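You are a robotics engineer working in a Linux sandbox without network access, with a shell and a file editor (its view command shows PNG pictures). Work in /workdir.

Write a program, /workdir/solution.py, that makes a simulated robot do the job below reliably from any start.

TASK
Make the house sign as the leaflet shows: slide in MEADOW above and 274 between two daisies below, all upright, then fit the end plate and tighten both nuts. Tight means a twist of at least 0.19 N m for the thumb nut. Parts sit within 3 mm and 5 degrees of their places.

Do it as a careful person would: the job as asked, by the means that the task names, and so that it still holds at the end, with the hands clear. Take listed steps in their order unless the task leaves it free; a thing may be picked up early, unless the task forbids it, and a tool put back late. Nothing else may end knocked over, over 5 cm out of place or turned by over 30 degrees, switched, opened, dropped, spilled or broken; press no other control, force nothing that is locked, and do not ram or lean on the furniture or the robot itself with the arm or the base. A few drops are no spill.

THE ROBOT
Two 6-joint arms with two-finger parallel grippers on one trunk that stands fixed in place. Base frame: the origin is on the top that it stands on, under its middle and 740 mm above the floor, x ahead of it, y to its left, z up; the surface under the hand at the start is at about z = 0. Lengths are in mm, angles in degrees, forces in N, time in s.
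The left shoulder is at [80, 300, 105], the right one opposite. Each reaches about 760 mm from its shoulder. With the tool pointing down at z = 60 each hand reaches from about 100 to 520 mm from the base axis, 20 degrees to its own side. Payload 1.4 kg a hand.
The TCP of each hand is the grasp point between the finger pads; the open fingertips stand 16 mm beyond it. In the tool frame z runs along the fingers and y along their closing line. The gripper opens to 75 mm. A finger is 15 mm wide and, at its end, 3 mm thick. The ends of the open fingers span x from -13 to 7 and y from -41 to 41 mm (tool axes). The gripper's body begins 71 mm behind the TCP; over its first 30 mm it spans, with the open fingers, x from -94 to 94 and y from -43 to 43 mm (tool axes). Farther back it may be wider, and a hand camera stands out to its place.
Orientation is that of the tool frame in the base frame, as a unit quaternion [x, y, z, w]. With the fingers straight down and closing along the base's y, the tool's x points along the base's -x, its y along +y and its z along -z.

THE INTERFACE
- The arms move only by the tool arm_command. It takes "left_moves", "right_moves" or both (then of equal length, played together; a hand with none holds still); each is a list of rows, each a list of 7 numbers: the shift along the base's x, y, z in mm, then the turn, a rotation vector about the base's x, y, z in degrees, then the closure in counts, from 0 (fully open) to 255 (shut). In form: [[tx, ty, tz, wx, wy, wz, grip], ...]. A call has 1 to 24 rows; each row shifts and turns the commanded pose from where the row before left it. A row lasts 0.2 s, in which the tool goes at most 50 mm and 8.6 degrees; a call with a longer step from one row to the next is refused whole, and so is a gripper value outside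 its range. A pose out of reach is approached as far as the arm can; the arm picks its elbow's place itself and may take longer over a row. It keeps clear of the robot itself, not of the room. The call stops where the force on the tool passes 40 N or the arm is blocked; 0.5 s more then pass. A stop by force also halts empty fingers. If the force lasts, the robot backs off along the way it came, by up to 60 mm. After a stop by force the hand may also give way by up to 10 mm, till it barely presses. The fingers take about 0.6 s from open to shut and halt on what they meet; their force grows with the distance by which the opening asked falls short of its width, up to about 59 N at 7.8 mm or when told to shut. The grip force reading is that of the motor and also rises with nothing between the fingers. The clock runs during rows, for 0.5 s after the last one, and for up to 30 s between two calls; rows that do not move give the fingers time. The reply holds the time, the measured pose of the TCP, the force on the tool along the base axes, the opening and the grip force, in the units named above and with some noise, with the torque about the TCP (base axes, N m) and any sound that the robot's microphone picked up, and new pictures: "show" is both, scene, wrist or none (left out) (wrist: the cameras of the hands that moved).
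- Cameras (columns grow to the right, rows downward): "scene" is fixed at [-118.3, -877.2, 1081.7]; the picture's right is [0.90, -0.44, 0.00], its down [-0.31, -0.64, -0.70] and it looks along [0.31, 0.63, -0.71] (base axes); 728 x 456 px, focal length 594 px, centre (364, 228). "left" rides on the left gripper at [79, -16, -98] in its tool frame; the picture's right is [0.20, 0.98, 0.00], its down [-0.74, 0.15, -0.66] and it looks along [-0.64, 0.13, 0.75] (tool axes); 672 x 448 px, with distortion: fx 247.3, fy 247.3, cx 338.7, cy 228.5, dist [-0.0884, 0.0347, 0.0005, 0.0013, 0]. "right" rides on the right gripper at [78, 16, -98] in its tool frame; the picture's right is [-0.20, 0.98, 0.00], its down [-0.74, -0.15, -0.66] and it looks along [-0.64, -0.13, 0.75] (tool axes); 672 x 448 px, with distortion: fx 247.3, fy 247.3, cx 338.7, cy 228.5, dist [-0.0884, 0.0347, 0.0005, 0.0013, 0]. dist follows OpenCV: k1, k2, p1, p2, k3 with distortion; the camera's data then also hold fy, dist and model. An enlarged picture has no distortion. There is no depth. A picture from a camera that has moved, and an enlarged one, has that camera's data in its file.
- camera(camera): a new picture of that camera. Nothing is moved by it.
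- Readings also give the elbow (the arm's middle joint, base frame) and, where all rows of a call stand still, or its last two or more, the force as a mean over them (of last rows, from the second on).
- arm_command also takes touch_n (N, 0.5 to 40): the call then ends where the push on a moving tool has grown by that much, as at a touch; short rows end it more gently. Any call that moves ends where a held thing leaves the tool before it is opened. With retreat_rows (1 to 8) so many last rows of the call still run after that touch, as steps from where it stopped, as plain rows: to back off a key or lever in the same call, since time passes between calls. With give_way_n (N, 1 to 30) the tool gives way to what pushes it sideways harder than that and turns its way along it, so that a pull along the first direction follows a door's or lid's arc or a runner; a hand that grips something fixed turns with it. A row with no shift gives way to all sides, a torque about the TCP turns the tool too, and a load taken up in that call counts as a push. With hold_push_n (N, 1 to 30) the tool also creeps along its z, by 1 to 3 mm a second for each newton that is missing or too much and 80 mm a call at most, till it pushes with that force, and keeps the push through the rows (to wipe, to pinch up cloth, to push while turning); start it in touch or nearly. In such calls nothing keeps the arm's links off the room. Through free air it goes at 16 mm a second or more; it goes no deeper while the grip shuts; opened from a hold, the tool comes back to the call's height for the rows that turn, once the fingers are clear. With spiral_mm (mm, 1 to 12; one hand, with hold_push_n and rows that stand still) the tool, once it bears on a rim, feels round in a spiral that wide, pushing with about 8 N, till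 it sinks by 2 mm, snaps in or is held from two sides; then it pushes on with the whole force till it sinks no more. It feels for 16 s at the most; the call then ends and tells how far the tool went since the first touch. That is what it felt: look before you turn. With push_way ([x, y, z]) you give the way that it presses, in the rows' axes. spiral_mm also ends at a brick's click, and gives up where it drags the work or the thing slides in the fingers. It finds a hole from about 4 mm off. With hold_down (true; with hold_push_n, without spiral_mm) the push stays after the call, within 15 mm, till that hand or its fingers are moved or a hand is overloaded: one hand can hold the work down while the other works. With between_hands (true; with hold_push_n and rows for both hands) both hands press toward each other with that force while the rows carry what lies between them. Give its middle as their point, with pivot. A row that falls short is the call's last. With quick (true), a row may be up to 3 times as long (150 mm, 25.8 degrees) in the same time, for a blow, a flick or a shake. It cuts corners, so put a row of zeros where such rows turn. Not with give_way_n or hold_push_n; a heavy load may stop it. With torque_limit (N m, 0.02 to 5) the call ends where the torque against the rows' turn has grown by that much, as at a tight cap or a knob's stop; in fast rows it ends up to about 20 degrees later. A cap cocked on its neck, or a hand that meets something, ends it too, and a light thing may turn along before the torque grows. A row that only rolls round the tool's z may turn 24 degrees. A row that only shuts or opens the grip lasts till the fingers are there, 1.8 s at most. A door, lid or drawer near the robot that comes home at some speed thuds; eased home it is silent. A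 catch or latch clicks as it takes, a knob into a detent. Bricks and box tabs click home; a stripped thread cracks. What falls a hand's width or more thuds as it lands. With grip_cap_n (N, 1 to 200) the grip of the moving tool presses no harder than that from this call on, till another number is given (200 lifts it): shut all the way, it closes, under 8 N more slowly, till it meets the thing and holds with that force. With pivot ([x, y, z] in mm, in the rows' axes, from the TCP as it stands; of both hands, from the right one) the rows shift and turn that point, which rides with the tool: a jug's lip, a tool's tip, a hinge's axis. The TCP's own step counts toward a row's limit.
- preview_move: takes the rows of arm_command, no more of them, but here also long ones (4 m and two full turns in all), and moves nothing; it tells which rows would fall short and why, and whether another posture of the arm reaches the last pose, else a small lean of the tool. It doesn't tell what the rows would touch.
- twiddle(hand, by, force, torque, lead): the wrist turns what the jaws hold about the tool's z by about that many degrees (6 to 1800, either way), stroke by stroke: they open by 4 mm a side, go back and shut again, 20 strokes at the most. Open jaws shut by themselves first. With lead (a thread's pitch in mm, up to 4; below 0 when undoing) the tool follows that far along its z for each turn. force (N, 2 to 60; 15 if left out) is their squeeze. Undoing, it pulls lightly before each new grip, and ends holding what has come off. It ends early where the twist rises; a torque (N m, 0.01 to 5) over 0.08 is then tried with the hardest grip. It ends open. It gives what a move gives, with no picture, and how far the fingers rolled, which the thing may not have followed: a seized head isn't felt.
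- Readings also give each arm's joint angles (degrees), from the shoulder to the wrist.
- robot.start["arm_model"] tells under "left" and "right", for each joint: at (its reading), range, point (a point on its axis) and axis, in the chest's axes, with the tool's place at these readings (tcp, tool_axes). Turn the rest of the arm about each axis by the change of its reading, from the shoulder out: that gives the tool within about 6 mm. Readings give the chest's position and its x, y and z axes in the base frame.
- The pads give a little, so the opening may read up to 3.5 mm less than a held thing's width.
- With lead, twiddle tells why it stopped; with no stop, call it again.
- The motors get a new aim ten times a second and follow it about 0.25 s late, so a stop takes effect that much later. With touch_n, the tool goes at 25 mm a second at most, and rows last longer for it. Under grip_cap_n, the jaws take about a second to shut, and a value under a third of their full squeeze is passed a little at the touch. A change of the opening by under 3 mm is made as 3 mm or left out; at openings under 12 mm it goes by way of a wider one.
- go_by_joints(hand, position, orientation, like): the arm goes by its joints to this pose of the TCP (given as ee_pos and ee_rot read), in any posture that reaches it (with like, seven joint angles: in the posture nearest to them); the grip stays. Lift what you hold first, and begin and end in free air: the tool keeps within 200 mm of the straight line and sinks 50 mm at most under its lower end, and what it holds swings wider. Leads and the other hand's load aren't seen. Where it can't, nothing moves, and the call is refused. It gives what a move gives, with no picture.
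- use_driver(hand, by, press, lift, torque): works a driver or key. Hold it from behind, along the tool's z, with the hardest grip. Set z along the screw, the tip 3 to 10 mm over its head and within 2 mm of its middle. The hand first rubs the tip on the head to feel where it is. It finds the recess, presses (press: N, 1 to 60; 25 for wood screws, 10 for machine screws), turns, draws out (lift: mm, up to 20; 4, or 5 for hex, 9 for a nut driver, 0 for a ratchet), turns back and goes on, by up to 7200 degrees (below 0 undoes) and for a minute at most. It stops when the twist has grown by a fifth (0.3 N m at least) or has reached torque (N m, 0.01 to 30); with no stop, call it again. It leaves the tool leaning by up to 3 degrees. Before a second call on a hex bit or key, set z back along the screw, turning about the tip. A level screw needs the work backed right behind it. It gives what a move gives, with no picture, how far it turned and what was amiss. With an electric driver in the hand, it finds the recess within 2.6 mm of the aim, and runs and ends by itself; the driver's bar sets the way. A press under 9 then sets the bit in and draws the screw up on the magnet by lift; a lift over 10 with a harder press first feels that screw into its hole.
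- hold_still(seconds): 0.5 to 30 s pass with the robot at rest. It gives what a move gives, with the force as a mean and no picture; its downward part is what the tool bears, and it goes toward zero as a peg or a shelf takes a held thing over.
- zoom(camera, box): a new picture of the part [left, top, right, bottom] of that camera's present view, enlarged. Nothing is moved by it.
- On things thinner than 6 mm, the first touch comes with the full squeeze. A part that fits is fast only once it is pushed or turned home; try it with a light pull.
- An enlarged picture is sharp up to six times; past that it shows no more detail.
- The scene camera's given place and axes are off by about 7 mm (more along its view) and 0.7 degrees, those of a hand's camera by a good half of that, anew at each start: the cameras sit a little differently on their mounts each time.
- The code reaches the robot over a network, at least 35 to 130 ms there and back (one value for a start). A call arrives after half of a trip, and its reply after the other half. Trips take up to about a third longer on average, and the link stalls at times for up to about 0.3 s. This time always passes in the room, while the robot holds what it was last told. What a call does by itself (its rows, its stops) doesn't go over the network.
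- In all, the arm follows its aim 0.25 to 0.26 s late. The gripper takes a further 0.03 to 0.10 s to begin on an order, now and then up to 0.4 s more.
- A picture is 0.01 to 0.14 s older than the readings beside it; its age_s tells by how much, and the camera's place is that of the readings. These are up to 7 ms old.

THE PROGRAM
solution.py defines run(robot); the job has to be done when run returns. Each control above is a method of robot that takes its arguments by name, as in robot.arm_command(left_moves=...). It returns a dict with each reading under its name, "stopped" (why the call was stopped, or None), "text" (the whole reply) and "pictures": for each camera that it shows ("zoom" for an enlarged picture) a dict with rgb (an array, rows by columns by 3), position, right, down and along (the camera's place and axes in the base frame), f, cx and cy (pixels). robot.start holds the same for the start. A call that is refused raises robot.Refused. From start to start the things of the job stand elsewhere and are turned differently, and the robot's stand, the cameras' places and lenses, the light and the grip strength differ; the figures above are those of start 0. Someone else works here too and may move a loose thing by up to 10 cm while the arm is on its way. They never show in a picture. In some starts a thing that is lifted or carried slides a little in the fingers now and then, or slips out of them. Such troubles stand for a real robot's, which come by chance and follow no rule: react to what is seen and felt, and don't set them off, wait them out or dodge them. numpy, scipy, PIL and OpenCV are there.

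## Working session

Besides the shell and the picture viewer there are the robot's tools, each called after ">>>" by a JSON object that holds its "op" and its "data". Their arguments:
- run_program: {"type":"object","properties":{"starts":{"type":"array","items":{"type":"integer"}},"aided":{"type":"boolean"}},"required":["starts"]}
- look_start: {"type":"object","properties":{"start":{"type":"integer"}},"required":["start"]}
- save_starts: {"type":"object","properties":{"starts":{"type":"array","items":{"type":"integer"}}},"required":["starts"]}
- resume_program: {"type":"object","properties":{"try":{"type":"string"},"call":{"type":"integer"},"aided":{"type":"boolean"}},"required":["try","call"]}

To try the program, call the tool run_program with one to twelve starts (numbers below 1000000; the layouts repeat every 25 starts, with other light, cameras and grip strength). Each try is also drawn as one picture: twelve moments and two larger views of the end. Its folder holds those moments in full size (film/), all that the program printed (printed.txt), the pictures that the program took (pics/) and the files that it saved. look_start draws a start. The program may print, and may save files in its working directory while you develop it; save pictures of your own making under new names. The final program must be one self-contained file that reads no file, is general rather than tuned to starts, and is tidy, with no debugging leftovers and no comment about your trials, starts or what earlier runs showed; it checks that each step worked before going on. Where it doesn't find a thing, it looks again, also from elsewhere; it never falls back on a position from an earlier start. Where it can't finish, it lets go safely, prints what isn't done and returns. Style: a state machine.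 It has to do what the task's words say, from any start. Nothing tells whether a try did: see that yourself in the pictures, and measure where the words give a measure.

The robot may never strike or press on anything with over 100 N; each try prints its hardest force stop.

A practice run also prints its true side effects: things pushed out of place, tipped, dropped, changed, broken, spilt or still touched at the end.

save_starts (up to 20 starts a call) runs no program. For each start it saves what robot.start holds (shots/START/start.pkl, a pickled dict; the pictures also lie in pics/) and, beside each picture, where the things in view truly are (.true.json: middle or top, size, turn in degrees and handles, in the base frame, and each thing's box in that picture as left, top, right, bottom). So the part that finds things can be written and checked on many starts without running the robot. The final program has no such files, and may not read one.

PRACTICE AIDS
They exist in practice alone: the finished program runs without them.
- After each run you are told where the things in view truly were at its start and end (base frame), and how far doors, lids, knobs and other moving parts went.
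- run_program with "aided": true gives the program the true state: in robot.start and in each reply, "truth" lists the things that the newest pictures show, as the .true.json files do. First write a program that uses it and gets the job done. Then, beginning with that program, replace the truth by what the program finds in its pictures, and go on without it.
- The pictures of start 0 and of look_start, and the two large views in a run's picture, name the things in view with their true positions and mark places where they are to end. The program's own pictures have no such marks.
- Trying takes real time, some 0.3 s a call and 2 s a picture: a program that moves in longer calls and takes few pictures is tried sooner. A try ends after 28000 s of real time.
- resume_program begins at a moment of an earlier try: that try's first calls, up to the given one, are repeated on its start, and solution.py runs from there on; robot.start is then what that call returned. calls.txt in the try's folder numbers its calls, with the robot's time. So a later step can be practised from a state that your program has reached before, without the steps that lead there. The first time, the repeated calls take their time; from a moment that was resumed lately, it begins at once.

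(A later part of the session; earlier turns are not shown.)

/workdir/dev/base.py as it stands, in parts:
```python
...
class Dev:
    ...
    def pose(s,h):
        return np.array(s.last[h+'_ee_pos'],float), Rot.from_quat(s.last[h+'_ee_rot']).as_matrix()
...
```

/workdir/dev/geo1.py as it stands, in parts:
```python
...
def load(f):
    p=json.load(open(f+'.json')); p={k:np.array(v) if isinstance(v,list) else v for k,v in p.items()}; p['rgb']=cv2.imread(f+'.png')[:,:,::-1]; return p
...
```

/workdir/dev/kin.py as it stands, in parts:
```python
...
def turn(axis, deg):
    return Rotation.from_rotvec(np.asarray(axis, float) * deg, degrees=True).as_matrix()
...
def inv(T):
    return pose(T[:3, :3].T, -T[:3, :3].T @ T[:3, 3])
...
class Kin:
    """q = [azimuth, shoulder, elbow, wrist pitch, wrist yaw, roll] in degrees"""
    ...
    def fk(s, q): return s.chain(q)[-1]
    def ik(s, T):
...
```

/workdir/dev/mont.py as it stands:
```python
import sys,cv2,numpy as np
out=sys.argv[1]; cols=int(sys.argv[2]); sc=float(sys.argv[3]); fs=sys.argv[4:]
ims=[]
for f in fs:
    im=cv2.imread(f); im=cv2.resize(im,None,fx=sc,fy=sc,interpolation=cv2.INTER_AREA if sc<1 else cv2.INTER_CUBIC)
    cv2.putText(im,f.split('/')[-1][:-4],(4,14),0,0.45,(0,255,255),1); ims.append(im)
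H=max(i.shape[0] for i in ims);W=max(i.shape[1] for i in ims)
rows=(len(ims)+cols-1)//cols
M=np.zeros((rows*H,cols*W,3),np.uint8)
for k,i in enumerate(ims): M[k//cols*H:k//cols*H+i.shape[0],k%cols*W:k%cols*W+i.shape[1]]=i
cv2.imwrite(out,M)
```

>>> {"op": "run_program", "data": {"starts": [17,42]}}

```text
start 17: the program ran to its end; ended at 184 s after 178 calls; force stops 0; side effects: none; picture: runs/007_start17/film.png
truly, at the start (base frame, mm): slate sign frame middle [331.0, -8.0, 19.0], turned -88.0 degrees; letter m tile middle [175.0, -8.0, 4.0], turned 25.0 degrees; letter e tile middle [153.0, 279.0, 4.0], turned 10.0 degrees; letter a tile middle [413.0, 249.0, 4.0], turned -127.0 degrees; letter d tile middle [338.0, -421.0, 4.0], turned 160.0 degrees; letter o tile middle [296.0, 238.0, 4.0], turned -91.0 degrees; letter w tile middle [262.0, -280.0, 4.0], turned 171.0 degrees; daisy tile middle [599.0, 295.0, 4.0], turned -124.0 degrees; number two tile middle [155.0, -185.0, 4.0], turned -156.0 degrees; number seven tile middle [494.0, 193.0, 4.0], turned -97.0 degrees; number four tile middle [487.0, -408.0, 4.0], turned 180.0 degrees; daisy tile middle [363.0, -312.0, 4.0], turned -4.0 degrees; end plate middle [484.0, 17.0, 10.0], turned 1.0 degrees; thumb nut middle [486.0, 135.0, 7.0], turned -130.0 degrees; thumb nut middle [454.0, -164.0, 7.0], turned -154.0 degrees; number five tile middle [369.0, 330.0, 4.0], turned -94.0 degrees
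truly, at the end (base frame, mm): slate sign frame middle [331.0, -8.0, 19.0], turned -88.0 degrees; letter m tile middle [175.0, -8.0, 4.0], turned 25.0 degrees; letter e tile middle [153.0, 279.0, 4.0], turned 10.0 degrees; letter a tile middle [413.0, 249.0, 4.0], turned -127.0 degrees; letter d tile middle [338.0, -421.0, 4.0], turned 160.0 degrees; letter o tile middle [296.0, 238.0, 4.0], turned -91.0 degrees; letter w tile middle [262.0, -280.0, 4.0], turned 171.0 degrees; daisy tile middle [599.0, 295.0, 4.0], turned -124.0 degrees; number two tile middle [155.0, -185.0, 4.0], turned -156.0 degrees; number seven tile middle [494.0, 193.0, 4.0], turned -97.0 degrees; number four tile middle [487.0, -408.0, 4.0], turned 180.0 degrees; daisy tile middle [363.0, -312.0, 4.0], turned -4.0 degrees; end plate middle [484.0, 17.0, 10.0], turned 1.0 degrees; thumb nut middle [486.0, 135.0, 7.0], turned -130.0 degrees; thumb nut middle [454.0, -164.0, 7.0], turned -154.0 degrees; number five tile middle [369.0, 330.0, 4.0], turned -94.0 degrees
0.1
left_joint angles: [7.9, 27.3, 0.0, 77.6, 73.6, 87.0, -27.6]
left_elbow: [200.0, 281.0, 340.0]
right_ee_pos: [353.8, 107.0, 191.3]
right_ee_rot: [0.97, -0.042, 0.239, -0.022]
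right_wrist_force: [-1.1, 0.6, 1.1]
right_moment: [0.01, 0.02, -0.02]
right_finger_gap: 75.0
right_grasp_force: 0.1
right_joint angles: [66.5, 39.7, 0.0, 45.0, 82.1, 114.7, -111.5]
right_elbow: [135.1, -127.0, 307.9]
right hand out of reach, approached as far as the arm can: row 1 (row 1: the arm would meet the other arm; short by 17.0 mm and 3.0 degrees)
right joints allow a turn about the tool's z of: [0.0, 0.0]
chest position: [-0.1, -0.1, 104.9]
chest axes: [[1.0, 0.0, 0.0], [0.0, 1.0, 0.0], [0.0, 0.0, 1.0]]
time_s: 171.7
left_ee_pos: [418.8, 262.3, 91.5]
left_ee_rot: [0.305, 0.952, -0.024, 0.016]
left_wrist_force: [0.3, 0.5, -0.4]
left_moment: [0.02, -0.02, 0.03]
left_finger_gap: 75.0
left_grasp_force: 0.1
left_joint angles: [7.8, 27.5, 0.0, 77.6, 73.6, 87.0, -27.7]
left_elbow: [199.9, 280.9, 339.1]
right_ee_pos: [304.2, -208.6, 191.9]
right_ee_rot: [-0.013, 0.999, 0.017, 0.029]
right_wrist_force: [-0.7, 1.2, -0.1]
right_moment: [0.0, -0.02, 0.0]
right_finger_gap: 75.0
right_grasp_force: 0.2
right_joint angles: [17.3, 5.0, 0.0, 83.5, 87.7, 89.2, 15.9]
right_elbow: [101.0, -287.1, 368.1]
right hand out of reach, approached as far as the arm can: row 6 (row 6: joint 4 at its end (1 is at the shoulder); short by 13.0 mm and 4.0 degrees)
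right joints allow a turn about the tool's z of: [100.0, -140.0]
chest position: [-0.1, -0.1, 104.9]
chest axes: [[1.0, 0.0, 0.0], [0.0, 1.0, 0.0], [0.0, 0.0, 1.0]]
time_s: 182.4
left_ee_pos: [280.4, 0.1, 106.3]
left_ee_rot: [0.484, 0.875, -0.023, 0.008]
left_wrist_force: [-1.0, 1.7, -0.5]
left_moment: [0.02, -0.02, 0.04]
left_finger_gap: 45.6
left_grasp_force: 0.0
left_joint angles: [53.3, 31.1, 0.0, 68.8, 78.2, 88.0, -4.5]
left_elbow: [152.9, 173.8, 331.1]
left hand out of reach, approached as far as the arm can: row 2 (row 2: the arm would meet the other arm; short by 3.0 mm and 8.0 degrees)
right_ee_pos: [236.4, -100.3, 164.1]
right_ee_rot: [-0.581, 0.745, 0.209, 0.251]
right_wrist_force: [1.0, 0.4, 1.3]
right_moment: [-0.04, -0.02, -0.02]
right_finger_gap: 75.0
right_grasp_force: 0.2
right_joint angles: [39.1, -21.8, 0.0, 117.7, 52.6, 67.4, -30.3]
right_elbow: [-0.9, -348.9, 350.0]
left joints allow a turn about the tool's z of: [0.0, -120.0]
chest position: [-0.1, -0.1, 104.9]
chest axes: [[1.0, 0.0, 0.0], [0.0, 1.0, 0.0], [0.0, 0.0, 1.0]]

start 42: the program ran to its end; ended at 185 s after 178 calls; force stops 0; side effects: none; picture: runs/007_start42/film.png
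truly, at the start (base frame, mm): slate sign frame middle [331.0, -8.0, 19.0], turned -88.0 degrees; letter m tile middle [175.0, -8.0, 4.0], turned 25.0 degrees; letter e tile middle [153.0, 279.0, 4.0], turned 10.0 degrees; letter a tile middle [413.0, 249.0, 4.0], turned -127.0 degrees; letter d tile middle [338.0, -421.0, 4.0], turned 160.0 degrees; letter o tile middle [296.0, 238.0, 4.0], turned -91.0 degrees; letter w tile middle [262.0, -280.0, 4.0], turned 171.0 degrees; daisy tile middle [599.0, 295.0, 4.0], turned -124.0 degrees; number two tile middle [155.0, -185.0, 4.0], turned -156.0 degrees; number seven tile middle [494.0, 193.0, 4.0], turned -97.0 degrees; number four tile middle [487.0, -408.0, 4.0], turned 180.0 degrees; daisy tile middle [363.0, -312.0, 4.0], turned -4.0 degrees; end plate middle [484.0, 17.0, 10.0], turned 1.0 degrees; thumb nut middle [486.0, 135.0, 7.0], turned -130.0 degrees; thumb nut middle [454.0, -164.0, 7.0], turned -154.0 degrees; number five tile middle [369.0, 330.0, 4.0], turned -94.0 degrees
truly, at the end (base frame, mm): slate sign frame middle [331.0, -8.0, 19.0], turned -88.0 degrees; letter m tile middle [175.0, -8.0, 4.0], turned 25.0 degrees; letter e tile middle [153.0, 279.0, 4.0], turned 10.0 degrees; letter a tile middle [413.0, 249.0, 4.0], turned -127.0 degrees; letter d tile middle [338.0, -421.0, 4.0], turned 160.0 degrees; letter o tile middle [296.0, 238.0, 4.0], turned -91.0 degrees; letter w tile middle [262.0, -280.0, 4.0], turned 171.0 degrees; daisy tile middle [599.0, 295.0, 4.0], turned -124.0 degrees; number two tile middle [155.0, -185.0, 4.0], turned -156.0 degrees; number seven tile middle [494.0, 193.0, 4.0], turned -97.0 degrees; number four tile middle [487.0, -408.0, 4.0], turned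 180.0 degrees; daisy tile middle [363.0, -312.0, 4.0], turned -4.0 degrees; end plate middle [484.0, 17.0, 10.0], turned 1.0 degrees; thumb nut middle [486.0, 135.0, 7.0], turned -130.0 degrees; thumb nut middle [454.0, -164.0, 7.0], turned -154.0 degrees; number five tile middle [369.0, 330.0, 4.0], turned -94.0 degrees
ce: 0.1
left_joint angles: [8.5, 28.5, 0.0, 76.3, 74.2, 86.9, -29.7]
left_elbow: [204.8, 277.9, 337.0]
right_ee_pos: [353.5, 102.5, 187.7]
right_ee_rot: [0.972, -0.048, 0.228, -0.022]
right_wrist_force: [-0.1, -1.5, -1.3]
right_moment: [0.04, 0.04, -0.04]
right_finger_gap: 75.0
right_grasp_force: 0.1
right_joint angles: [66.0, 39.1, 0.0, 46.4, 81.9, 113.6, -111.0]
right_elbow: [136.1, -130.2, 309.9]
right hand out of reach, approached as far as the arm can: row 1 (row 1: the arm would meet the other arm; short by 17.0 mm and 3.0 degrees)
right joints allow a turn about the tool's z of: [0.0, 0.0]
chest position: [0.1, 0.1, 105.1]
chest axes: [[1.0, 0.0, 0.0], [0.0, 1.0, 0.0], [0.0, 0.0, 1.0]]
time_s: 172.0
left_ee_pos: [423.1, 259.0, 90.0]
left_ee_rot: [0.328, 0.944, -0.025, 0.014]
left_wrist_force: [-0.9, 0.3, -0.5]
left_moment: [-0.01, 0.02, 0.05]
left_finger_gap: 75.0
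left_grasp_force: 0.1
left_joint angles: [8.4, 28.7, 0.0, 76.1, 74.2, 86.9, -29.8]
left_elbow: [204.8, 277.9, 337.0]
right_ee_pos: [305.3, -217.9, 191.0]
right_ee_rot: [0.013, 0.999, 0.017, 0.031]
right_wrist_force: [-1.0, -0.3, -1.1]
right_moment: [-0.03, -0.02, 0.04]
right_finger_gap: 75.0
right_grasp_force: 0.0
right_joint angles: [15.2, 4.4, 0.0, 84.4, 87.3, 89.1, 16.7]
right_elbow: [99.1, -288.9, 367.9]
right hand out of reach, approached as far as the arm can: row 6 (row 6: joint 4 at its end (1 is at the shoulder); short by 4.0 mm and 1.0 degrees)
right joints allow a turn about the tool's z of: [100.0, -140.0]
chest position: [0.1, 0.1, 105.1]
chest axes: [[1.0, 0.0, 0.0], [0.0, 1.0, 0.0], [0.0, 0.0, 1.0]]
time_s: 182.9
left_ee_pos: [284.0, -3.8, 105.1]
left_ee_rot: [0.526, 0.85, -0.023, 0.009]
left_wrist_force: [1.3, -1.8, -0.1]
left_moment: [0.03, -0.01, 0.01]
left_finger_gap: 45.3
left_grasp_force: 0.0
left_joint angles: [53.8, 32.4, 0.0, 67.0, 78.7, 88.0, -9.6]
left_elbow: [155.0, 170.0, 328.0]
left hand out of reach, approached as far as the arm can: row 2 (row 2: the arm would meet the other arm; short by 2.0 mm and 6.0 degrees)
right_ee_pos: [236.9, -110.9, 164.0]
right_ee_rot: [-0.56, 0.762, 0.214, 0.246]
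right_wrist_force: [0.1, 0.6, 1.6]
right_moment: [-0.04, 0.0, -0.01]
right_finger_gap: 75.0
right_grasp_force: 0.0
right_joint angles: [36.4, -22.6, 0.0, 117.9, 54.2, 66.1, -29.7]
right_elbow: [-5.1, -348.1, 349.0]
left joints allow a turn about the tool's z of: [0.0, -130.0]
chest position: [0.1, 0.1, 105.1]
chest axes: [[1.0, 0.0, 0.0], [0.0, 1.0, 0.0], [0.0, 0.0, 1.0]]
```

```bash
cd /workdir; R=$(ls -d runs/*|tail -1); cat $R/printed.txt;  python3 dev/mont.py tmp/a.png 2 1 $(ls $R/pics/*zoom.png | head -6)
```

```text
time_s: 80.8
left_ee_pos: [331.1, 158.6, 176.9]
left_ee_rot: [0.333, 0.942, -0.026, 0.027]
left_wrist_force: [1.7, -0.6, 1.1]
left_moment: [-0.06, -0.05, 0.0]
left_finger_gap: 75.0
left_grasp_force: 0.0
left_joint angles: [27.8, 15.2, 0.0, 74.9, 86.5, 87.5, -11.0]
left_elbow: [139.0, 258.1, 360.0]
left hand out of reach, approached as far as the arm can: row 15 (row 15: joint 4 at its end (1 is at the shoulder); short by 9.0 mm and 6.0 degrees)
right_ee_pos: [397.7, -296.1, 120.7]
right_ee_rot: [0.001, 1.0, 0.003, -0.013]
right_wrist_force: [0.3, 0.4, -0.2]
right_moment: [0.02, -0.04, 0.0]
right_finger_gap: 75.0
right_grasp_force: 0.1
right_joint angles: [0.4, 26.2, 0.0, 73.5, 81.8, 89.7, 0.5]
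right_elbow: [197.0, -299.1, 342.0]
left joints allow a turn about the tool's z of: [110.0, -130.0]
chest position: [0.1, 0.1, 105.1]
chest axes: [[1.0, 0.0, 0.0], [0.0, 1.0, 0.0], [0.0, 0.0, 1.0]]
time_s: 123.0
left_ee_pos: [422.1, 259.0, 90.2]
left_ee_rot: [0.328, 0.944, -0.025, 0.014]
left_wrist_force: [-1.0, 0.0, -1.0]
left_moment: [0.05, 0.02, -0.01]
left_finger_gap: 75.0
left_grasp_force: 0.0
left_joint angles: [8.5, 28.5, 0.0, 76.3, 74.2, 86.9, -29.7]
left_elbow: [204.8, 277.9, 337.0]
right_ee_pos: [353.6, 102.4, 187.7]
right_ee_rot: [0.972, -0.048, 0.229, -0.022]
right_wrist_force: [-0.6, -1.4, -0.5]
right_moment: [0.01, 0.03, -0.04]
right_finger_gap: 75.0
right_grasp_force: 0.2
right_joint angles: [65.9, 39.0, 0.0, 46.4, 81.9, 113.6, -111.0]
right_elbow: [136.1, -130.2, 309.9]
right hand out of reach, approached as far as the arm can: row 7 (row 7: the arm would meet the other arm; short by 7.0 mm and 2.0 degrees)
right joints allow a turn about the tool's z of: [0.0, 0.0]
chest position: [0.1, 0.1, 105.1]
chest axes: [[1.0, 0.0, 0.0], [0.0, 1.0, 0.0], [0.0, 0.0, 1.0]]
time_s: 123.8
left_ee_pos: [422.2, 259.0, 90.3]
left_ee_rot: [0.328, 0.944, -0.025, 0.014]
left_wrist_force: [-1.9, 0.5, -0.9]
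left_moment: [0.01, 0.03, 0.0]
left_finger_gap: 75.0
left_grasp_force: 0.1
left_joint angles: [8.5, 28.5, 0.0, 76.3, 74.2, 86.9, -29.7]
left_elbow: [204.8, 277.9, 337.0]
right_ee_pos: [353.5, 102.5, 187.7]
right_ee_rot: [0.972, -0.048, 0.228, -0.022]
right_wrist_force: [-0.1, -1.5, -1.3]
right_moment: [0.04, 0.04, -0.04]
right_finger_gap: 75.0
right_grasp_force: 0.1
right_joint angles: [66.0, 39.1, 0.0, 46.4, 81.9, 113.6, -111.0]
right_elbow: [136.1, -130.2, 309.9]
right hand out of reach, approached as far as the arm can: row 1 (row 1: the arm would meet the other arm; short by 17.0 mm and 3.0 degrees)
right joints allow a turn about the tool's z of: [0.0, 0.0]
chest position: [0.1, 0.1, 105.1]
chest axes: [[1.0, 0.0, 0.0], [0.0, 1.0, 0.0], [0.0, 0.0, 1.0]]
time_s: 172.0
left_ee_pos: [423.1, 259.0, 90.0]
left_ee_rot: [0.328, 0.944, -0.025, 0.014]
left_wrist_force: [-0.9, 0.3, -0.5]
left_moment: [-0.01, 0.02, 0.05]
left_finger_gap: 75.0
left_grasp_force: 0.1
left_joint angles: [8.4, 28.7, 0.0, 76.1, 74.2, 86.9, -29.8]
left_elbow: [204.8, 277.9, 337.0]
right_ee_pos: [305.3, -217.9, 191.0]
right_ee_rot: [0.013, 0.999, 0.017, 0.031]
right_wrist_force: [-1.0, -0.3, -1.1]
right_moment: [-0.03, -0.02, 0.04]
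right_finger_gap: 75.0
right_grasp_force: 0.0
right_joint angles: [15.2, 4.4, 0.0, 84.4, 87.3, 89.1, 16.7]
right_elbow: [99.1, -288.9, 367.9]
right hand out of reach, approached as far as the arm can: row 6 (row 6: joint 4 at its end (1 is at the shoulder); short by 4.0 mm and 1.0 degrees)
right joints allow a turn about the tool's z of: [100.0, -140.0]
chest position: [0.1, 0.1, 105.1]
chest axes: [[1.0, 0.0, 0.0], [0.0, 1.0, 0.0], [0.0, 0.0, 1.0]]
time_s: 182.9
left_ee_pos: [284.0, -3.8, 105.1]
left_ee_rot: [0.526, 0.85, -0.023, 0.009]
left_wrist_force: [1.3, -1.8, -0.1]
left_moment: [0.03, -0.01, 0.01]
left_finger_gap: 45.3
left_grasp_force: 0.0
left_joint angles: [53.8, 32.4, 0.0, 67.0, 78.7, 88.0, -9.6]
left_elbow: [155.0, 170.0, 328.0]
left hand out of reach, approached as far as the arm can: row 2 (row 2: the arm would meet the other arm; short by 2.0 mm and 6.0 degrees)
right_ee_pos: [236.9, -110.9, 164.0]
right_ee_rot: [-0.56, 0.762, 0.214, 0.246]
right_wrist_force: [0.1, 0.6, 1.6]
right_moment: [-0.04, 0.0, -0.01]
right_finger_gap: 75.0
right_grasp_force: 0.0
right_joint angles: [36.4, -22.6, 0.0, 117.9, 54.2, 66.1, -29.7]
right_elbow: [-5.1, -348.1, 349.0]
left joints allow a turn about the tool's z of: [0.0, -130.0]
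chest position: [0.1, 0.1, 105.1]
chest axes: [[1.0, 0.0, 0.0], [0.0, 1.0, 0.0], [0.0, 0.0, 1.0]]
```

View /workdir/tmp/a.png

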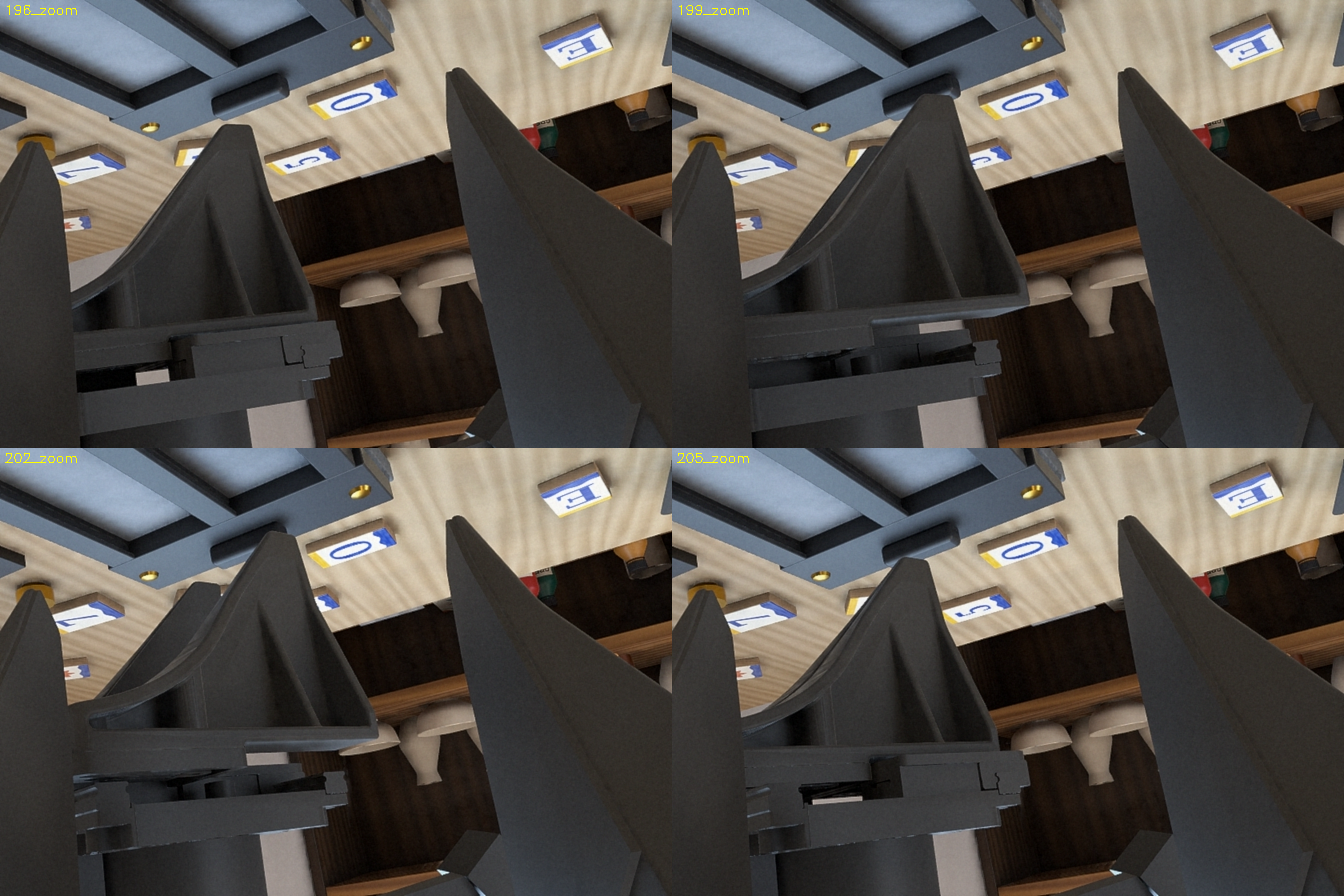

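```bash
cd /workdir; cat > dev/t3.py <<'E'
import sys; sys.path.insert(0,'dev')
from base import *
L=pickle.load(open(sys.argv[1]+'/log.pkl','rb'))
for e in L['log'][:int(sys.argv[2])]:
    if not isinstance(e['tag'],dict): continue
    h=e['cam']; k=Kin(L['start'],h); r=e['read']; T=pose(Rot.from_quat(r[h+'_ee_rot']).as_matrix(),r[h+'_ee_pos']); q=k.ik(T)
    Tc=k.fk(e['tag']['q'])
    print(h[0],np.round(q-e['tag']['q'],1),''.join('+' if x>0 else '-' for x in e['tag']['q']-e['tag']['q0']),np.round(T[:3,3]-Tc[:3,3],1),np.round(Rot.from_matrix(T[:3,:3]@Tc[:3,:3].T).as_rotvec(degrees=True),1),q.round(0))
E
python3 dev/t3.py runs/007_start17 58
```

```text
l [-0.2  0.5  0.5  0.3  0.3 -0.2] -+-+-- [-3.   1.5 -5.7] [ 1.2  0.7 -0.1] [-73.  27.  63.  81. -10. -39.]
l [-0.2  0.7 -0.6  0.5 -0.5  0.3] +-+-+- [ 0.4 -0.2 -3.2] [ 0.8  0.2 -0.3] [-33.  17.  87.  68.  27. -99.]
l [ 0.3  0.7  0.5  0.1  0.3 -0.3] -+---+ [-0.5  1.8 -6.6] [0.8 1.  0.5] [-55.  17.  84.  64.   0. -26.]
l [ 0.1 -0.6  0.3  0.2  0.2  0.1] -+---- [-1.2  2.1  2. ] [-0.1  0.1 -0.1] [-57.  17.  82.  63.  -1. -27.]
l [-0.2  1.  -1.   0.7 -0.4 -0.5] +-+-++ [ 0.7 -1.6  0.3] [0.6 0.3 0.4] [-48.  -4. 110.  56.   5.  10.]
l [-0.2 -0.9  1.2 -0.8  0.3 -0.3] ++-+-+ [-2.4 -1.   0.3] [-0.6 -0.2  0. ] [-42.  25.  71.  80.   4.  81.]
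l [ 0.4  0.4 -0.7  0.3  0.6  0.5] --++-- [ 1.1 -1.1  0.3] [-0.1  0.6 -0.2] [-60.   5.  89.  83. -18.  77.]
l [-0.4 -0.4  0.4  0.5  0.2  0.3] ++---- [-3.7  1.1  0.2] [ 0.4  0.5 -0.7] [-59.   6.  89.  82. -20.  75.]
l [ 0.3 -0.2 -0.6  0.5 -0.3  0.3] -+--+- [2.4 1.2 4.3] [-0.1 -0.3 -0. ] [-61.  25.  80.  80. -12.  54.]
l [-0.3  0.8 -0.3 -0.1 -0.3  0.1] +-+-+- [ 0.7 -1.5 -3. ] [ 0.5  0.1 -0.4] [-35.  17.  86.  78.   2. -44.]
l [ 0.1  0.4 -0.2  0.3 -0.3 -0.4] --+-++ [ 0.8  1.3 -1. ] [0.5 0.2 0.5] [-44.  11.  92.  70.  14.  53.]
l [ 0.2  0.5 -0.3  0.   0.3 -0.3] --++-+ [ 0.8 -0.6 -1.3] [0.  0.4 0.5] [-45.  10.  93.  71.  13.  55.]
l [ 0.3 -1.4  1.7 -0.6  0.5  0.3] -+---- [-1.4  4.2  2. ] [-0.5  0.3 -0.1] [-63.  27.  74.  70.  -1. -41.]
l [ 0.   0.3  0.  -0.4 -0.3 -0.1] +-++++ [ 2.  -0.7 -1.8] [ 0.1 -0.2  0.2] [-39.  10.  90.  73.   8. -19.]
l [ 0.2 -0.7  0.5  0.   0.2  0.1] -+-+-- [-0.3  2.4  2.7] [-0.3  0.1  0.1] [-57.  30.  68.  74.  -8. -78.]
l [ 0.2  0.4  1.  -0.7 -0.2  0.5] ---++- [ 1.4  2.2 -7.6] [ 0.8  0.2 -0.3] [-59.  30.  67.  75.  -7. -80.]
l [-0.4  0.7 -0.4  0.1  0.3 -0.7] +-++-+ [-1.9 -3.6 -2.5] [0.  0.4 0.3] [-51.  28.  72.  79.  -7. -28.]
l [-0.2  0.5 -0.2  0.2  0.3  0.5] +-+--- [-2.1 -1.3 -2.3] [ 0.2  0.7 -0.7] [-44.  27.  79.  71. -11. -58.]
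l [ 0.2 -0.5  0.2 -0.2 -0.3 -0.6] -+-+++ [1.8 0.7 2.3] [-0.3 -0.4  0.9] [-55.  28.  68.  72.   2. -19.]
l [-0.5  0.8  0.5 -0.3 -0.6 -0.6] +--+++ [-1.3 -1.4 -7.5] [1.  0.2 0.2] [-54.  27.  66.  73.   3. -17.]
l [-0.3  1.  -0.5  0.   0.2 -0.3] +-++-+ [ 0.7 -3.4 -4.5] [0.1 0.6 0. ] [-33.  25.  68.  82.  -2.  40.]
l [ 0.4 -0.9  0.9 -0.  -0.1 -0.3] -+-+++ [-0.8  4.7  2.6] [ 0.  -0.1  0.8] [-39.  33.  64.  83.  10.  70.]
l [ 0.2  0.6 -0.3  0.5  0.5 -0.7] --+--+ [-1.1  1.  -3. ] [0.3 0.9 0.9] [-48.  20.  80.  81.  -4.  83.]
l [ 0.2  0.7 -0.4 -0.   0.7  0.3] --++-- [ 0.7 -2.1 -2.9] [-0.3  0.8 -0. ] [-50.  19.  82.  82.  -6.  83.]
l [-0.   0.2 -0.2  0.3 -0.2  0.1] --+-+- [ 0.3  0.6 -0.2] [ 0.3 -0.1 -0.1] [-66.  11.  90.  72.   1.  -4.]
l [-0.2 -0.8  0.6 -0.4  0.   0.2] ++-+-- [-1.5  0.   2.4] [-0.5 -0.4 -0.4] [-52.  27.  67.  80.   1.  -5.]
l [-0.4 -0.7  0.3 -0.2 -0.3  0.2] ++-++- [-1.6 -0.5  3. ] [-0.2 -0.7 -0.5] [-48.  34.  63.  82.   4. -57.]
l [ 0.1  0.7  0.9 -0.6 -0.2 -0.5] ---+++ [ 1.   0.9 -8.6] [0.9 0.5 0.6] [-49.  34.  63.  83.   5. -56.]
l [ 0.1  0.6 -0.6  0.3 -0.1  0.4] +-+-+- [ 1.6 -0.  -0.8] [ 0.2  0.1 -0.3] [-29.   8. 113.  56.  19. -68.]
l [ 0.2  0.4  0.1  0.   0.5 -0.2] ---+-+ [-0.6 -0.2 -2.3] [0.1 0.7 0.3] [-55.   2.  94.  75.  -5. -18.]
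l [-0.2 -0.6  0.4 -0.5 -0.2 -0.3] ++-+++ [-0.2 -0.7  1.7] [-0.3 -0.6  0.2] [-38.  23.  73.  76.   1. -11.]
l [ 0.3  0.9  0.1 -0.2  0.6  0.3] ---+-- [ 0.9 -0.1 -5.6] [ 0.1  1.  -0.1] [-39.  23.  71.  78.   1. -11.]
l [ 0.3 -0.6  0.3 -0.4 -0.3  0.4] -++-+- [2.3 2.1 2.2] [-0.2 -0.7  0. ] [-39.  23.  83.  62.   2. -23.]
l [ 0.5  0.4 -0.  -0.6  0.5  0.5] --++-- [ 2.7 -1.4 -1.6] [-0.4  0.2 -0. ] [-52.   1. 100.  75.  -4. -56.]
l [ 0.2 -0.5  0.5 -0.2 -0.2 -0.2] ++-+++ [0.4 2.  0.5] [-0.1 -0.3  0.4] [-52.  10.  87.  77.   9.  37.]
l [ 0.2 -0.7 -0.4 -0.1  0.4 -0.3] -+++-+ [ 0.9 -1.2  4.9] [-1.2 -0.4  0.5] [-53.  11.  88.  78.   8.  39.]
l [ 0.2  0.  -0.2  0.4  0.4 -0.1] --+--- [-0.8  0.5  0.7] [-0.1  0.5  0.2] [-59.  -4.  97.  73.   3.  37.]
l [-0.3 -0.5 -0.4  0.6 -0.1 -0.4] +++-++ [-1.8 -0.2  4.7] [-0.2 -0.3  0.1] [-45.   3.  99.  71.   6.  94.]
l [-0.1 -1.2  1.5 -0.6 -0.4 -0.8] -+-+++ [-2.   3.3  1.7] [ 0.1 -0.3  0.7] [-51.  33.  66.  74.  11. 104.]
l [-0.  -1.   1.1 -0.3  0.1  0. ] -+---- [-2.4  2.1  2.2] [-0.2  0.  -0.1] [-53.  34.  64.  73.  10. 104.]
r [-0.1 -0.4  0.2 -0.4  0.4  0.5] ++++-- [ 1.5 -0.7  1.2] [ 0.  -0.6 -0.6] [ 42.  26.  74.  82.  -8. -39.]
r [ 0.2 -0.3  0.2  0.4  0.3 -0.3] -+---+ [-2.1 -1.5  0.6] [-0.4 -0.1  0.5] [ 40.  26.  73.  74. -10.  34.]
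r [ 0.2  0.7 -0.3  0.  -0.3  0.1] --+++- [ 0.3  2.4 -3.3] [0.  0.6 0.1] [ 30.  21.  75.  75.   2. -33.]
r [-0.4 -0.6  0.6 -0.4 -0.3  0.3] ++-++- [-0.3 -1.7  0.6] [ 0.5 -0.2 -0.6] [ 31.  21.  74.  76.   3. -34.]
r [-0.2  0.2 -0.1 -0.2  0.5 -0.4] +-++-+ [ 3.5 -0.3 -0.3] [-0.1 -0.6  0. ] [54.  6. 80. 77. -6.  0.]
r [-0.  -0.4  0.2 -0.2 -0.4  0.3] -+-++- [-1.1  0.4  2. ] [ 0.6  0.1 -0.3] [ 49.  27.  61.  82.  -2. -49.]
r [-0.2 -0.9  0.1  0.1 -0.3 -0.4] +++-++ [ 0.1 -0.8  5.4] [ 0.8 -0.1  0.2] [ 57.  34.  68.  81.   8. -20.]
r [ 0.1  0.6 -0.3 -0.   0.1 -0. ] --++-- [ 0.4  1.7 -2.4] [-0.2  0.1  0.2] [ 56.  34.  69.  82.   7. -21.]
r [ 0.  -0.4 -0.2  0.3  0.3 -0.5] -+---+ [ 0.5 -1.   3.7] [ 0.  -0.5  0.5] [45. 46. 48. 82. -2. -6.]
r [-0.4  0.8 -1.1  0.6 -0.2 -0.7] +-+-++ [2.7 1.  0.3] [-0.4  0.2  0.4] [ 68.  11. 102.  56.   4.  11.]
r [ 0.3 -0.5  0.5 -0.3  0.4 -0.1] -+-+-+ [-1.1 -0.6  0.9] [-0.1 -0.5  0.4] [44. 22. 79. 76.  3. 63.]
r [ 0.2  1.  -0.3 -0.4 -0.3 -0.4] --++++ [ 0.6  3.  -4.4] [-0.   0.5  0.5] [43. 22. 80. 78.  4. 65.]
r [-0.   0.5  0.5 -0.3  0.3  0.1] ---+-- [ 0.6 -0.6 -4.7] [-0.6  0.5 -0.1] [30. 16. 79. 81.  0. -6.]
r [-0.1  0.1 -0.   0.2  0.3  0.5] +-+--- [ 0.3 -2.  -0.4] [-0.3  0.1 -0.7] [ 54.  -4. 120.  52.  -0. -89.]
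r [-0.3  0.2  0.9 -0.8 -0.4 -0.2] ++-+++ [ 0.4 -0.4 -5.4] [-0.1  0.5 -0.2] [ 63.  -4. 106.  78.  27. -89.]
r [-0.4 -0.1  0.2  0.2 -0.5  0.2] ++--+- [-0.5 -2.6 -1.8] [-0.   0.6 -0.6] [ 64.  -2. 104.  78.  28. -91.]
r [ 0.2 -1.1  0.9 -0.6  0.4 -0.4] -+-+-+ [-0.3  0.2  4.3] [ 0.3 -0.9  0.6] [ 42.  42.  52.  80.  -1. -13.]
r [-0.2  0.5  0.2 -0.1  0.4  0.4] +-+--- [ 1.4 -2.4 -3.6] [-0.7  0.1 -0.6] [  47.   22.   89.   72.  -10. -100.]
```

```bash
cd /workdir; cat > dev/vis.py <<'E'
import numpy as np, cv2
from scipy.spatial.transform import Rotation
from kin import *

def apply(T, P): return np.asarray(P, float) @ T[:3, :3].T + T[:3, 3]
def twist(x): return pose(Rotation.from_rotvec(x[3:], degrees=True).as_matrix(), x[:3])
def untwist(T): return np.r_[T[:3, 3], Rotation.from_matrix(T[:3, :3]).as_rotvec(degrees=True)]

class View:
    def __init__(s, pic):
        s.rgb = np.asarray(pic['rgb']); s.h, s.w = s.rgb.shape[:2]
        s.f = np.array([pic['f'], pic.get('fy', pic['f'])]); s.c = np.array([pic['cx'], pic['cy']]) - .5
        s.k = np.array(pic.get('dist', [0] * 5), float)
        R = Rotation.from_matrix(np.c_[pic['right'], pic['down'], pic['along']]).as_matrix()
        s.read = pose(R, pic['position']); s.T = s.read
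        L = np.log(s.rgb.astype(np.float32) + 12)
        s.ch = np.dstack([L.mean(2), L[..., 0] - L[..., 2], L[..., 1] - (L[..., 0] + L[..., 2]) / 2])
        s.free = np.ones((s.h, s.w), np.uint8)
    def pixels(s, P):
        z = np.maximum(P[..., 2], 1e-3); x, y = P[..., 0] / z, P[..., 1] / z
        r = np.minimum(x * x + y * y, 4); k1, k2, p1, p2, k3 = s.k
        g = 1 + r * (k1 + r * (k2 + r * k3))
        return np.stack([x * g + 2 * p1 * x * y + p2 * (r + 2 * x * x), y * g + p1 * (r + 2 * y * y) + 2 * p2 * x * y], -1) * s.f + s.c
    def sample(s, img, uv, interp=cv2.INTER_LINEAR):
        m = np.clip(uv, -10, 4000).astype(np.float32); m2 = m.reshape(m.shape[0], -1, 2)
        out = cv2.remap(img, m2, None, interp)
        return out.reshape(m.shape[:-1] + img.shape[2:])
    def open(s, uv): return s.sample(s.free, uv, cv2.INTER_NEAREST) > 0

def blocked(eye, P, boxes, shrink=.15):
    d = eye - P; d = np.where(np.abs(d) < 1e-9, 1e-9, d)
    a = (boxes[None, :, 0] + shrink - P[:, None]) / d[:, None]; b = (boxes[None, :, 1] - shrink - P[:, None]) / d[:, None]
    t0 = np.minimum(a, b).max(2); t1 = np.maximum(a, b).min(2)
    return (t1 > np.maximum(t0, 0)) & (t0 < 1)

def line(a, b, out, step=4):
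    a, b = np.array(a, float), np.array(b, float); n = max(2, int(np.linalg.norm(b - a) / step))
    t = (np.arange(n) + .5) / n
    return np.c_[a + t[:, None] * (b - a), np.tile((b - a) / np.linalg.norm(b - a), (n, 1)), np.tile(out, (n, 1))]

def find_edges(view, uv, n, reach, weights=(1, 1, 1), signed=None, near=None):
    s = np.arange(-reach - 1, reach + 1.01, .5); t = np.c_[-n[:, 1], n[:, 0]]
    grid = uv[:, None, None] + s[None, :, None, None] * n[:, None, None] + np.array([-1.5, 0, 1.5])[None, None, :, None] * t[:, None, None]
    prof = view.sample(view.ch, grid).mean(2); ok = view.open(grid[:, :, 1])
    g = prof[:, 2:] - prof[:, :-2]; s = s[1:-1]; ok = ok[:, 2:] & ok[:, :-2]
    g = g @ np.array(signed, np.float32) if signed is not None else np.linalg.norm(g * weights, axis=2)
    peak = (g[:, 1:-1] >= g[:, 2:]) & (g[:, 1:-1] > g[:, :-2]) & ok[:, 2:] & ok[:, :-2]
    score = np.where(peak, np.sqrt(np.maximum(g[:, 1:-1], 0)) * np.exp(-.5 * (s[1:-1] / (near or reach)) ** 2), 0)
    j = score.argmax(1) + 1; i = np.arange(len(uv)); a, b, c = g[i, j - 1], g[i, j], g[i, j + 1]
    off = s[j] + .25 * (c - a) / np.maximum(2 * b - a - c, 1e-6)
    return off, np.where(score.max(1) > 0, b, 0)

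def edge_geometry(view, C, E):
    P = apply(C, E[:, :3]); uv = view.pixels(P)
    t = view.pixels(P + .2 * E[:, 3:6] @ C[:3, :3].T) - uv; t /= np.linalg.norm(t, axis=1)[:, None] + 1e-9
    n = np.c_[-t[:, 1], t[:, 0]]
    n *= np.sign(((view.pixels(P + .2 * E[:, 6:9] @ C[:3, :3].T) - uv) * n).sum(1) + 1e-12)[:, None]
    return P, uv, n

def fit_edges(view, C0, stages, sigma, start=None):
    """C0: object in camera. stages: (edges(eye), reach px, kwargs)"""
    C = C0 if start is None else start; W = np.diag(1 / np.array(sigma, float) ** 2)
    for pick, reach, kw in stages:
        E = pick(inv(C)[:3, 3]); P, uv, n = edge_geometry(view, C, E)
        ok = (P[:, 2] > 20) & view.open(uv[:, None])[:, 0]
        if ok.sum() < 8: return C, None
        E, uv, n = E[ok], uv[ok], n[ok]
        off, g = find_edges(view, uv, n, reach, **kw); goal = uv + off[:, None] * n
        w0 = np.clip((g - .015) / .06, 0, 1)
        for scale in (reach, reach / 2, reach / 4, reach / 4):
            scale = max(scale, .5)
            P = apply(C, E[:, :3]); uv = view.pixels(P); r = ((goal - uv) * n).sum(1)
            G = np.stack([((view.pixels(P + .1 * C[:3, k]) - uv) * n).sum(1) * 10 for k in range(3)], 1)
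            J = np.c_[G, np.radians(np.cross(E[:, :3], G))]
            w = w0 / (1 + (r / scale) ** 2) ** 2 / (2 * scale) ** 2
            H = J.T @ (J * w[:, None])
            C = C @ twist(np.linalg.solve(H + W, J.T @ (w * r) - W @ untwist(inv(C0) @ C)))
    good = (np.abs(r) < 1) & (g > .03)
    return C, dict(H=H, share=good.mean(), count=int(good.sum()), E=E, r=r, w=w0, goal=goal, n=n)
E
cat > dev/fm.py <<'E'
from vis import *
PAR=dict(hs=12,xr=156,xl=105,c=5,cl=8,oi=62,oo=75,li=59,lo=75,ht=23.8,hl=16,ch=1.5,px0=-156,px1=-106,py=78,pz=26,L=160,W=80)
def frame_model(hs,xr,xl,c,cl,oi,oo,li,lo,ht,hl,ch,px0,px1,py,pz,L,W):
    boxes=[[(-L,-W,0),(L,W,hs)],[(px1,-cl,hs),(xl,cl,ht)],[(xl,-c+ch,hs),(xr,c-ch,hl)],[(px0,-py,hs),(px1,py,pz)],[(-138,-21,pz),(-124,21,38)]]
    for s in (1,-1):
        ys=lambda a,b:sorted((s*a,s*b))
        for x0,x1,(a,b),z in ((px1,xl,ys(li,lo),ht),(xl,xr,ys(oi+ch,oo-ch),hl),(126,136,ys(63,73),38),(-138,-124,ys(61,75),pz+4)): boxes.append([(x0,a,hs),(x1,b,z)])
    def rect(x0,x1,y0,y1,z,sides='xXyY',step=5,n=None):
        e={'x':((x0,y0+1,z),(x0,y1-1,z),-X),'X':((x1,y0+1,z),(x1,y1-1,z),X),'y':((x0+1,y0,z),(x1-1,y0,z),-Y),'Y':((x0+1,y1,z),(x1-1,y1,z),Y)}
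        N={'x':n[1],'X':n[1],'y':n[0],'Y':n[0]}
        return [line(*e[k],step=np.linalg.norm(np.subtract(e[k][0],e[k][1]))/(N[k]+.5)) for k in sides]
    G=[]
    G.append(rect(-L,L,-W,W,0,n=(60,36)))
    G.append(rect(-L,L,-W,W,hs,n=(60,36)))
    G.append(rect(px1,xl,-cl,cl,ht,'XyY',n=(40,6))+rect(px1,xl,li,lo,ht,'XyY',n=(40,6))+rect(px1,xl,-lo,-li,ht,'XyY',n=(40,6)))
    G.append(rect(px0,px1,-py,py,pz,n=(10,30)))
    G.append(rect(xl,xr,-c,c,hs,'XyY',n=(14,4))+rect(xl,xr,oi,oo,hs,'XyY',n=(14,4))+rect(xl,xr,-oo,-oi,hs,'XyY',n=(14,4)))
    G.append(rect(xl,xr,-c+ch,c-ch,hl,'XyY',n=(14,4))+rect(xl,xr,oi+ch,oo-ch,hl,'XyY',n=(14,4))+rect(xl,xr,-oo+ch,-oi-ch,hl,'XyY',n=(14,4)))
    E=np.vstack([np.c_[np.vstack(g),np.full(len(np.vstack(g)),i)] for i,g in enumerate(G)])
    return np.array(boxes,float),np.c_[E,np.arange(len(E))]
BOX,EDG=frame_model(**PAR)
def setpar(p):
    global BOX,EDG
    PAR.update(p); BOX,EDG=frame_model(**PAR)
def visible(eye):
    E=EDG[~blocked(eye,EDG[:,:3],BOX).any(1)]
    facing=((eye-E[:,:3])*E[:,6:9]).sum(1)>0
    return E[~(np.isin(E[:,9],(0,4))&~facing)&~((E[:,9]==5)&facing)]
def outline(eye):
    E=visible(eye); P=E[:,:3]+1.0*E[:,6:9]; G=eye+(P-eye)*(eye[2]/(eye[2]-P[:,2]))[:,None]
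    return E[~blocked(eye,G,BOX).any(1)]
def fit_frame(v,C0,reach=30,sigma=(20,20,10,4,4,4)):
    k=v.f[0]/247
    st=[(outline,r,dict(signed=(0,1,0))) for r in (30,20,12,6,4) if r<=reach]+[(visible,3,dict(near=2)),(visible,2,dict(near=1.5)),(visible,2,dict(near=1))]
    return fit_edges(v,C0,st,sigma)
def rough_mask(v,h):
    P=np.array([(255,165),(283,170),(258,290),(250,340),(385,340),(385,230),(398,190),(420,190),(540,350),(530,380),(490,448),(180,448),(115,280),(200,220)],float)
    if h=='right': P[:,0]=677-P[:,0]
    m=np.zeros_like(v.free); cv2.fillPoly(m,[P.astype(np.int32)],1); v.free&=1-cv2.dilate(m,np.ones((17,17),np.uint8))
def draw(v,C,info,sc=1):
    im=cv2.resize(v.rgb[:,:,::-1],None,fx=sc,fy=sc,interpolation=cv2.INTER_CUBIC).copy()
    if info:
        uv=v.pixels(apply(C,info['E'][:,:3]))
        for p,r,w in zip(uv,info['r'],info['w']): cv2.circle(im,tuple(int(x) for x in ((p+.5)*sc-.5)*8),6,(0,255,0) if abs(r)<1 and w>.2 else (0,0,255),-1,cv2.LINE_AA,3)
    return im
E
cat > dev/t4.py <<'E'
import sys; sys.path.insert(0,'dev')
from base import *; import fm; from fm import *
from scipy.optimize import least_squares
F=pose(turn(Z,-88),(331,-8,0)); data=[]
for run in ('007_start17','007_start42'):
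    L=pickle.load(open(f'runs/{run}/log.pkl','rb'))
    for e in L['log']:
        if isinstance(e['tag'],dict):
            v=View(e['pic']); rough_mask(v,e['cam']); data.append(dict(run=run,v=v,h=e['cam'],e=e,C=None))
for it in range(3):
    for d in data:
        v=d['v']; d['C'],d['i']=fit_frame(v,inv(v.read)@F) if it==0 else fit_frame(v,d['C'],4)
    sh=np.array([d['i']['share'] for d in data]); print(np.percentile(sh,[0,5,25,50,90]))
    # geometry: Gauss-Newton with poses eliminated
    names=[n for n in PAR if n not in('L',)]; E0=frame_model(**PAR)[1]; dE=[(frame_model(**{**PAR,n:PAR[n]+.1})[1]-E0)[:,:3]*10 for n in names]
    H=np.eye(len(names))*1.; b=np.zeros(len(names))
    for d in data:
        i=d['i']; v=d['v']; C=d['C']
        if i['share']<.6: continue
        E=i['E']; P=apply(C,E[:,:3]); uv=v.pixels(P); n=i['n']; r=((i['goal']-uv)*n).sum(1); w=i['w']/(1+(r/.8)**2)**2
        G=np.stack([((v.pixels(P+.1*C[:3,k])-uv)*n).sum(1)*10 for k in range(3)],1); J=np.c_[G,np.radians(np.cross(E[:,:3],G))]
        K=np.stack([(G*x[E[:,10].astype(int)]).sum(1) for x in dE],1); sw=np.sqrt(w)[:,None]; J=J*sw; K=K*sw; K=K-J@np.linalg.lstsq(J,K,rcond=None)[0]
        H+=K.T@K; b+=K.T@(r*sw[:,0])
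    x=np.linalg.solve(H,b); setpar({n:PAR[n]+1.3*a for n,a in zip(names,x)}); print({k:round(float(a),2) for k,a in PAR.items()})
pickle.dump([dict(run=d['run'],h=d['h'],C=d['C'],read=d['v'].read,share=d['i']['share'],H=d['i']['H'],tag=d['e']['tag'],rd=d['e']['read']) for d in data],open('tmp/cal.pkl','wb'))
cv2.imwrite('tmp/a.png',np.vstack([np.hstack([draw(data[j]['v'],data[j]['C'],data[j]['i']) for j in js]) for js in ((np.argmin(sh),3),(50,100))]))
E
time python3 dev/t4.py
```

```text
[0.4  0.58 0.81 0.91 0.97]
{'hs': 11.83, 'xr': 156.32, 'xl': 105.22, 'c': 4.79, 'cl': 7.92, 'oi': 61.98, 'oo': 74.52, 'li': 58.81, 'lo': 74.58, 'ht': 23.65, 'hl': 15.99, 'ch': 1.1, 'px0': -155.94, 'px1': -105.91, 'py': 77.97, 'pz': 24.75, 'L': 160.0, 'W': 80.06}
[0.38 0.59 0.87 0.94 0.98]
{'hs': 11.33, 'xr': 156.36, 'xl': 105.3, 'c': 4.68, 'cl': 7.88, 'oi': 61.93, 'oo': 74.21, 'li': 58.63, 'lo': 74.28, 'ht': 23.37, 'hl': 15.55, 'ch': 0.81, 'px0': -155.9, 'px1': -105.87, 'py': 77.96, 'pz': 23.86, 'L': 160.0, 'W': 80.06}
[0.35 0.62 0.88 0.95 0.99]
{'hs': 10.76, 'xr': 156.41, 'xl': 105.32, 'c': 4.6, 'cl': 7.86, 'oi': 61.95, 'oo': 74.03, 'li': 58.52, 'lo': 74.1, 'ht': 23.07, 'hl': 14.87, 'ch': 0.44, 'px0': -155.88, 'px1': -105.84, 'py': 77.89, 'pz': 23.34, 'L': 160.0, 'W': 80.07}
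real	0m22.594s
user	0m22.038s
sys	0m1.293s
```

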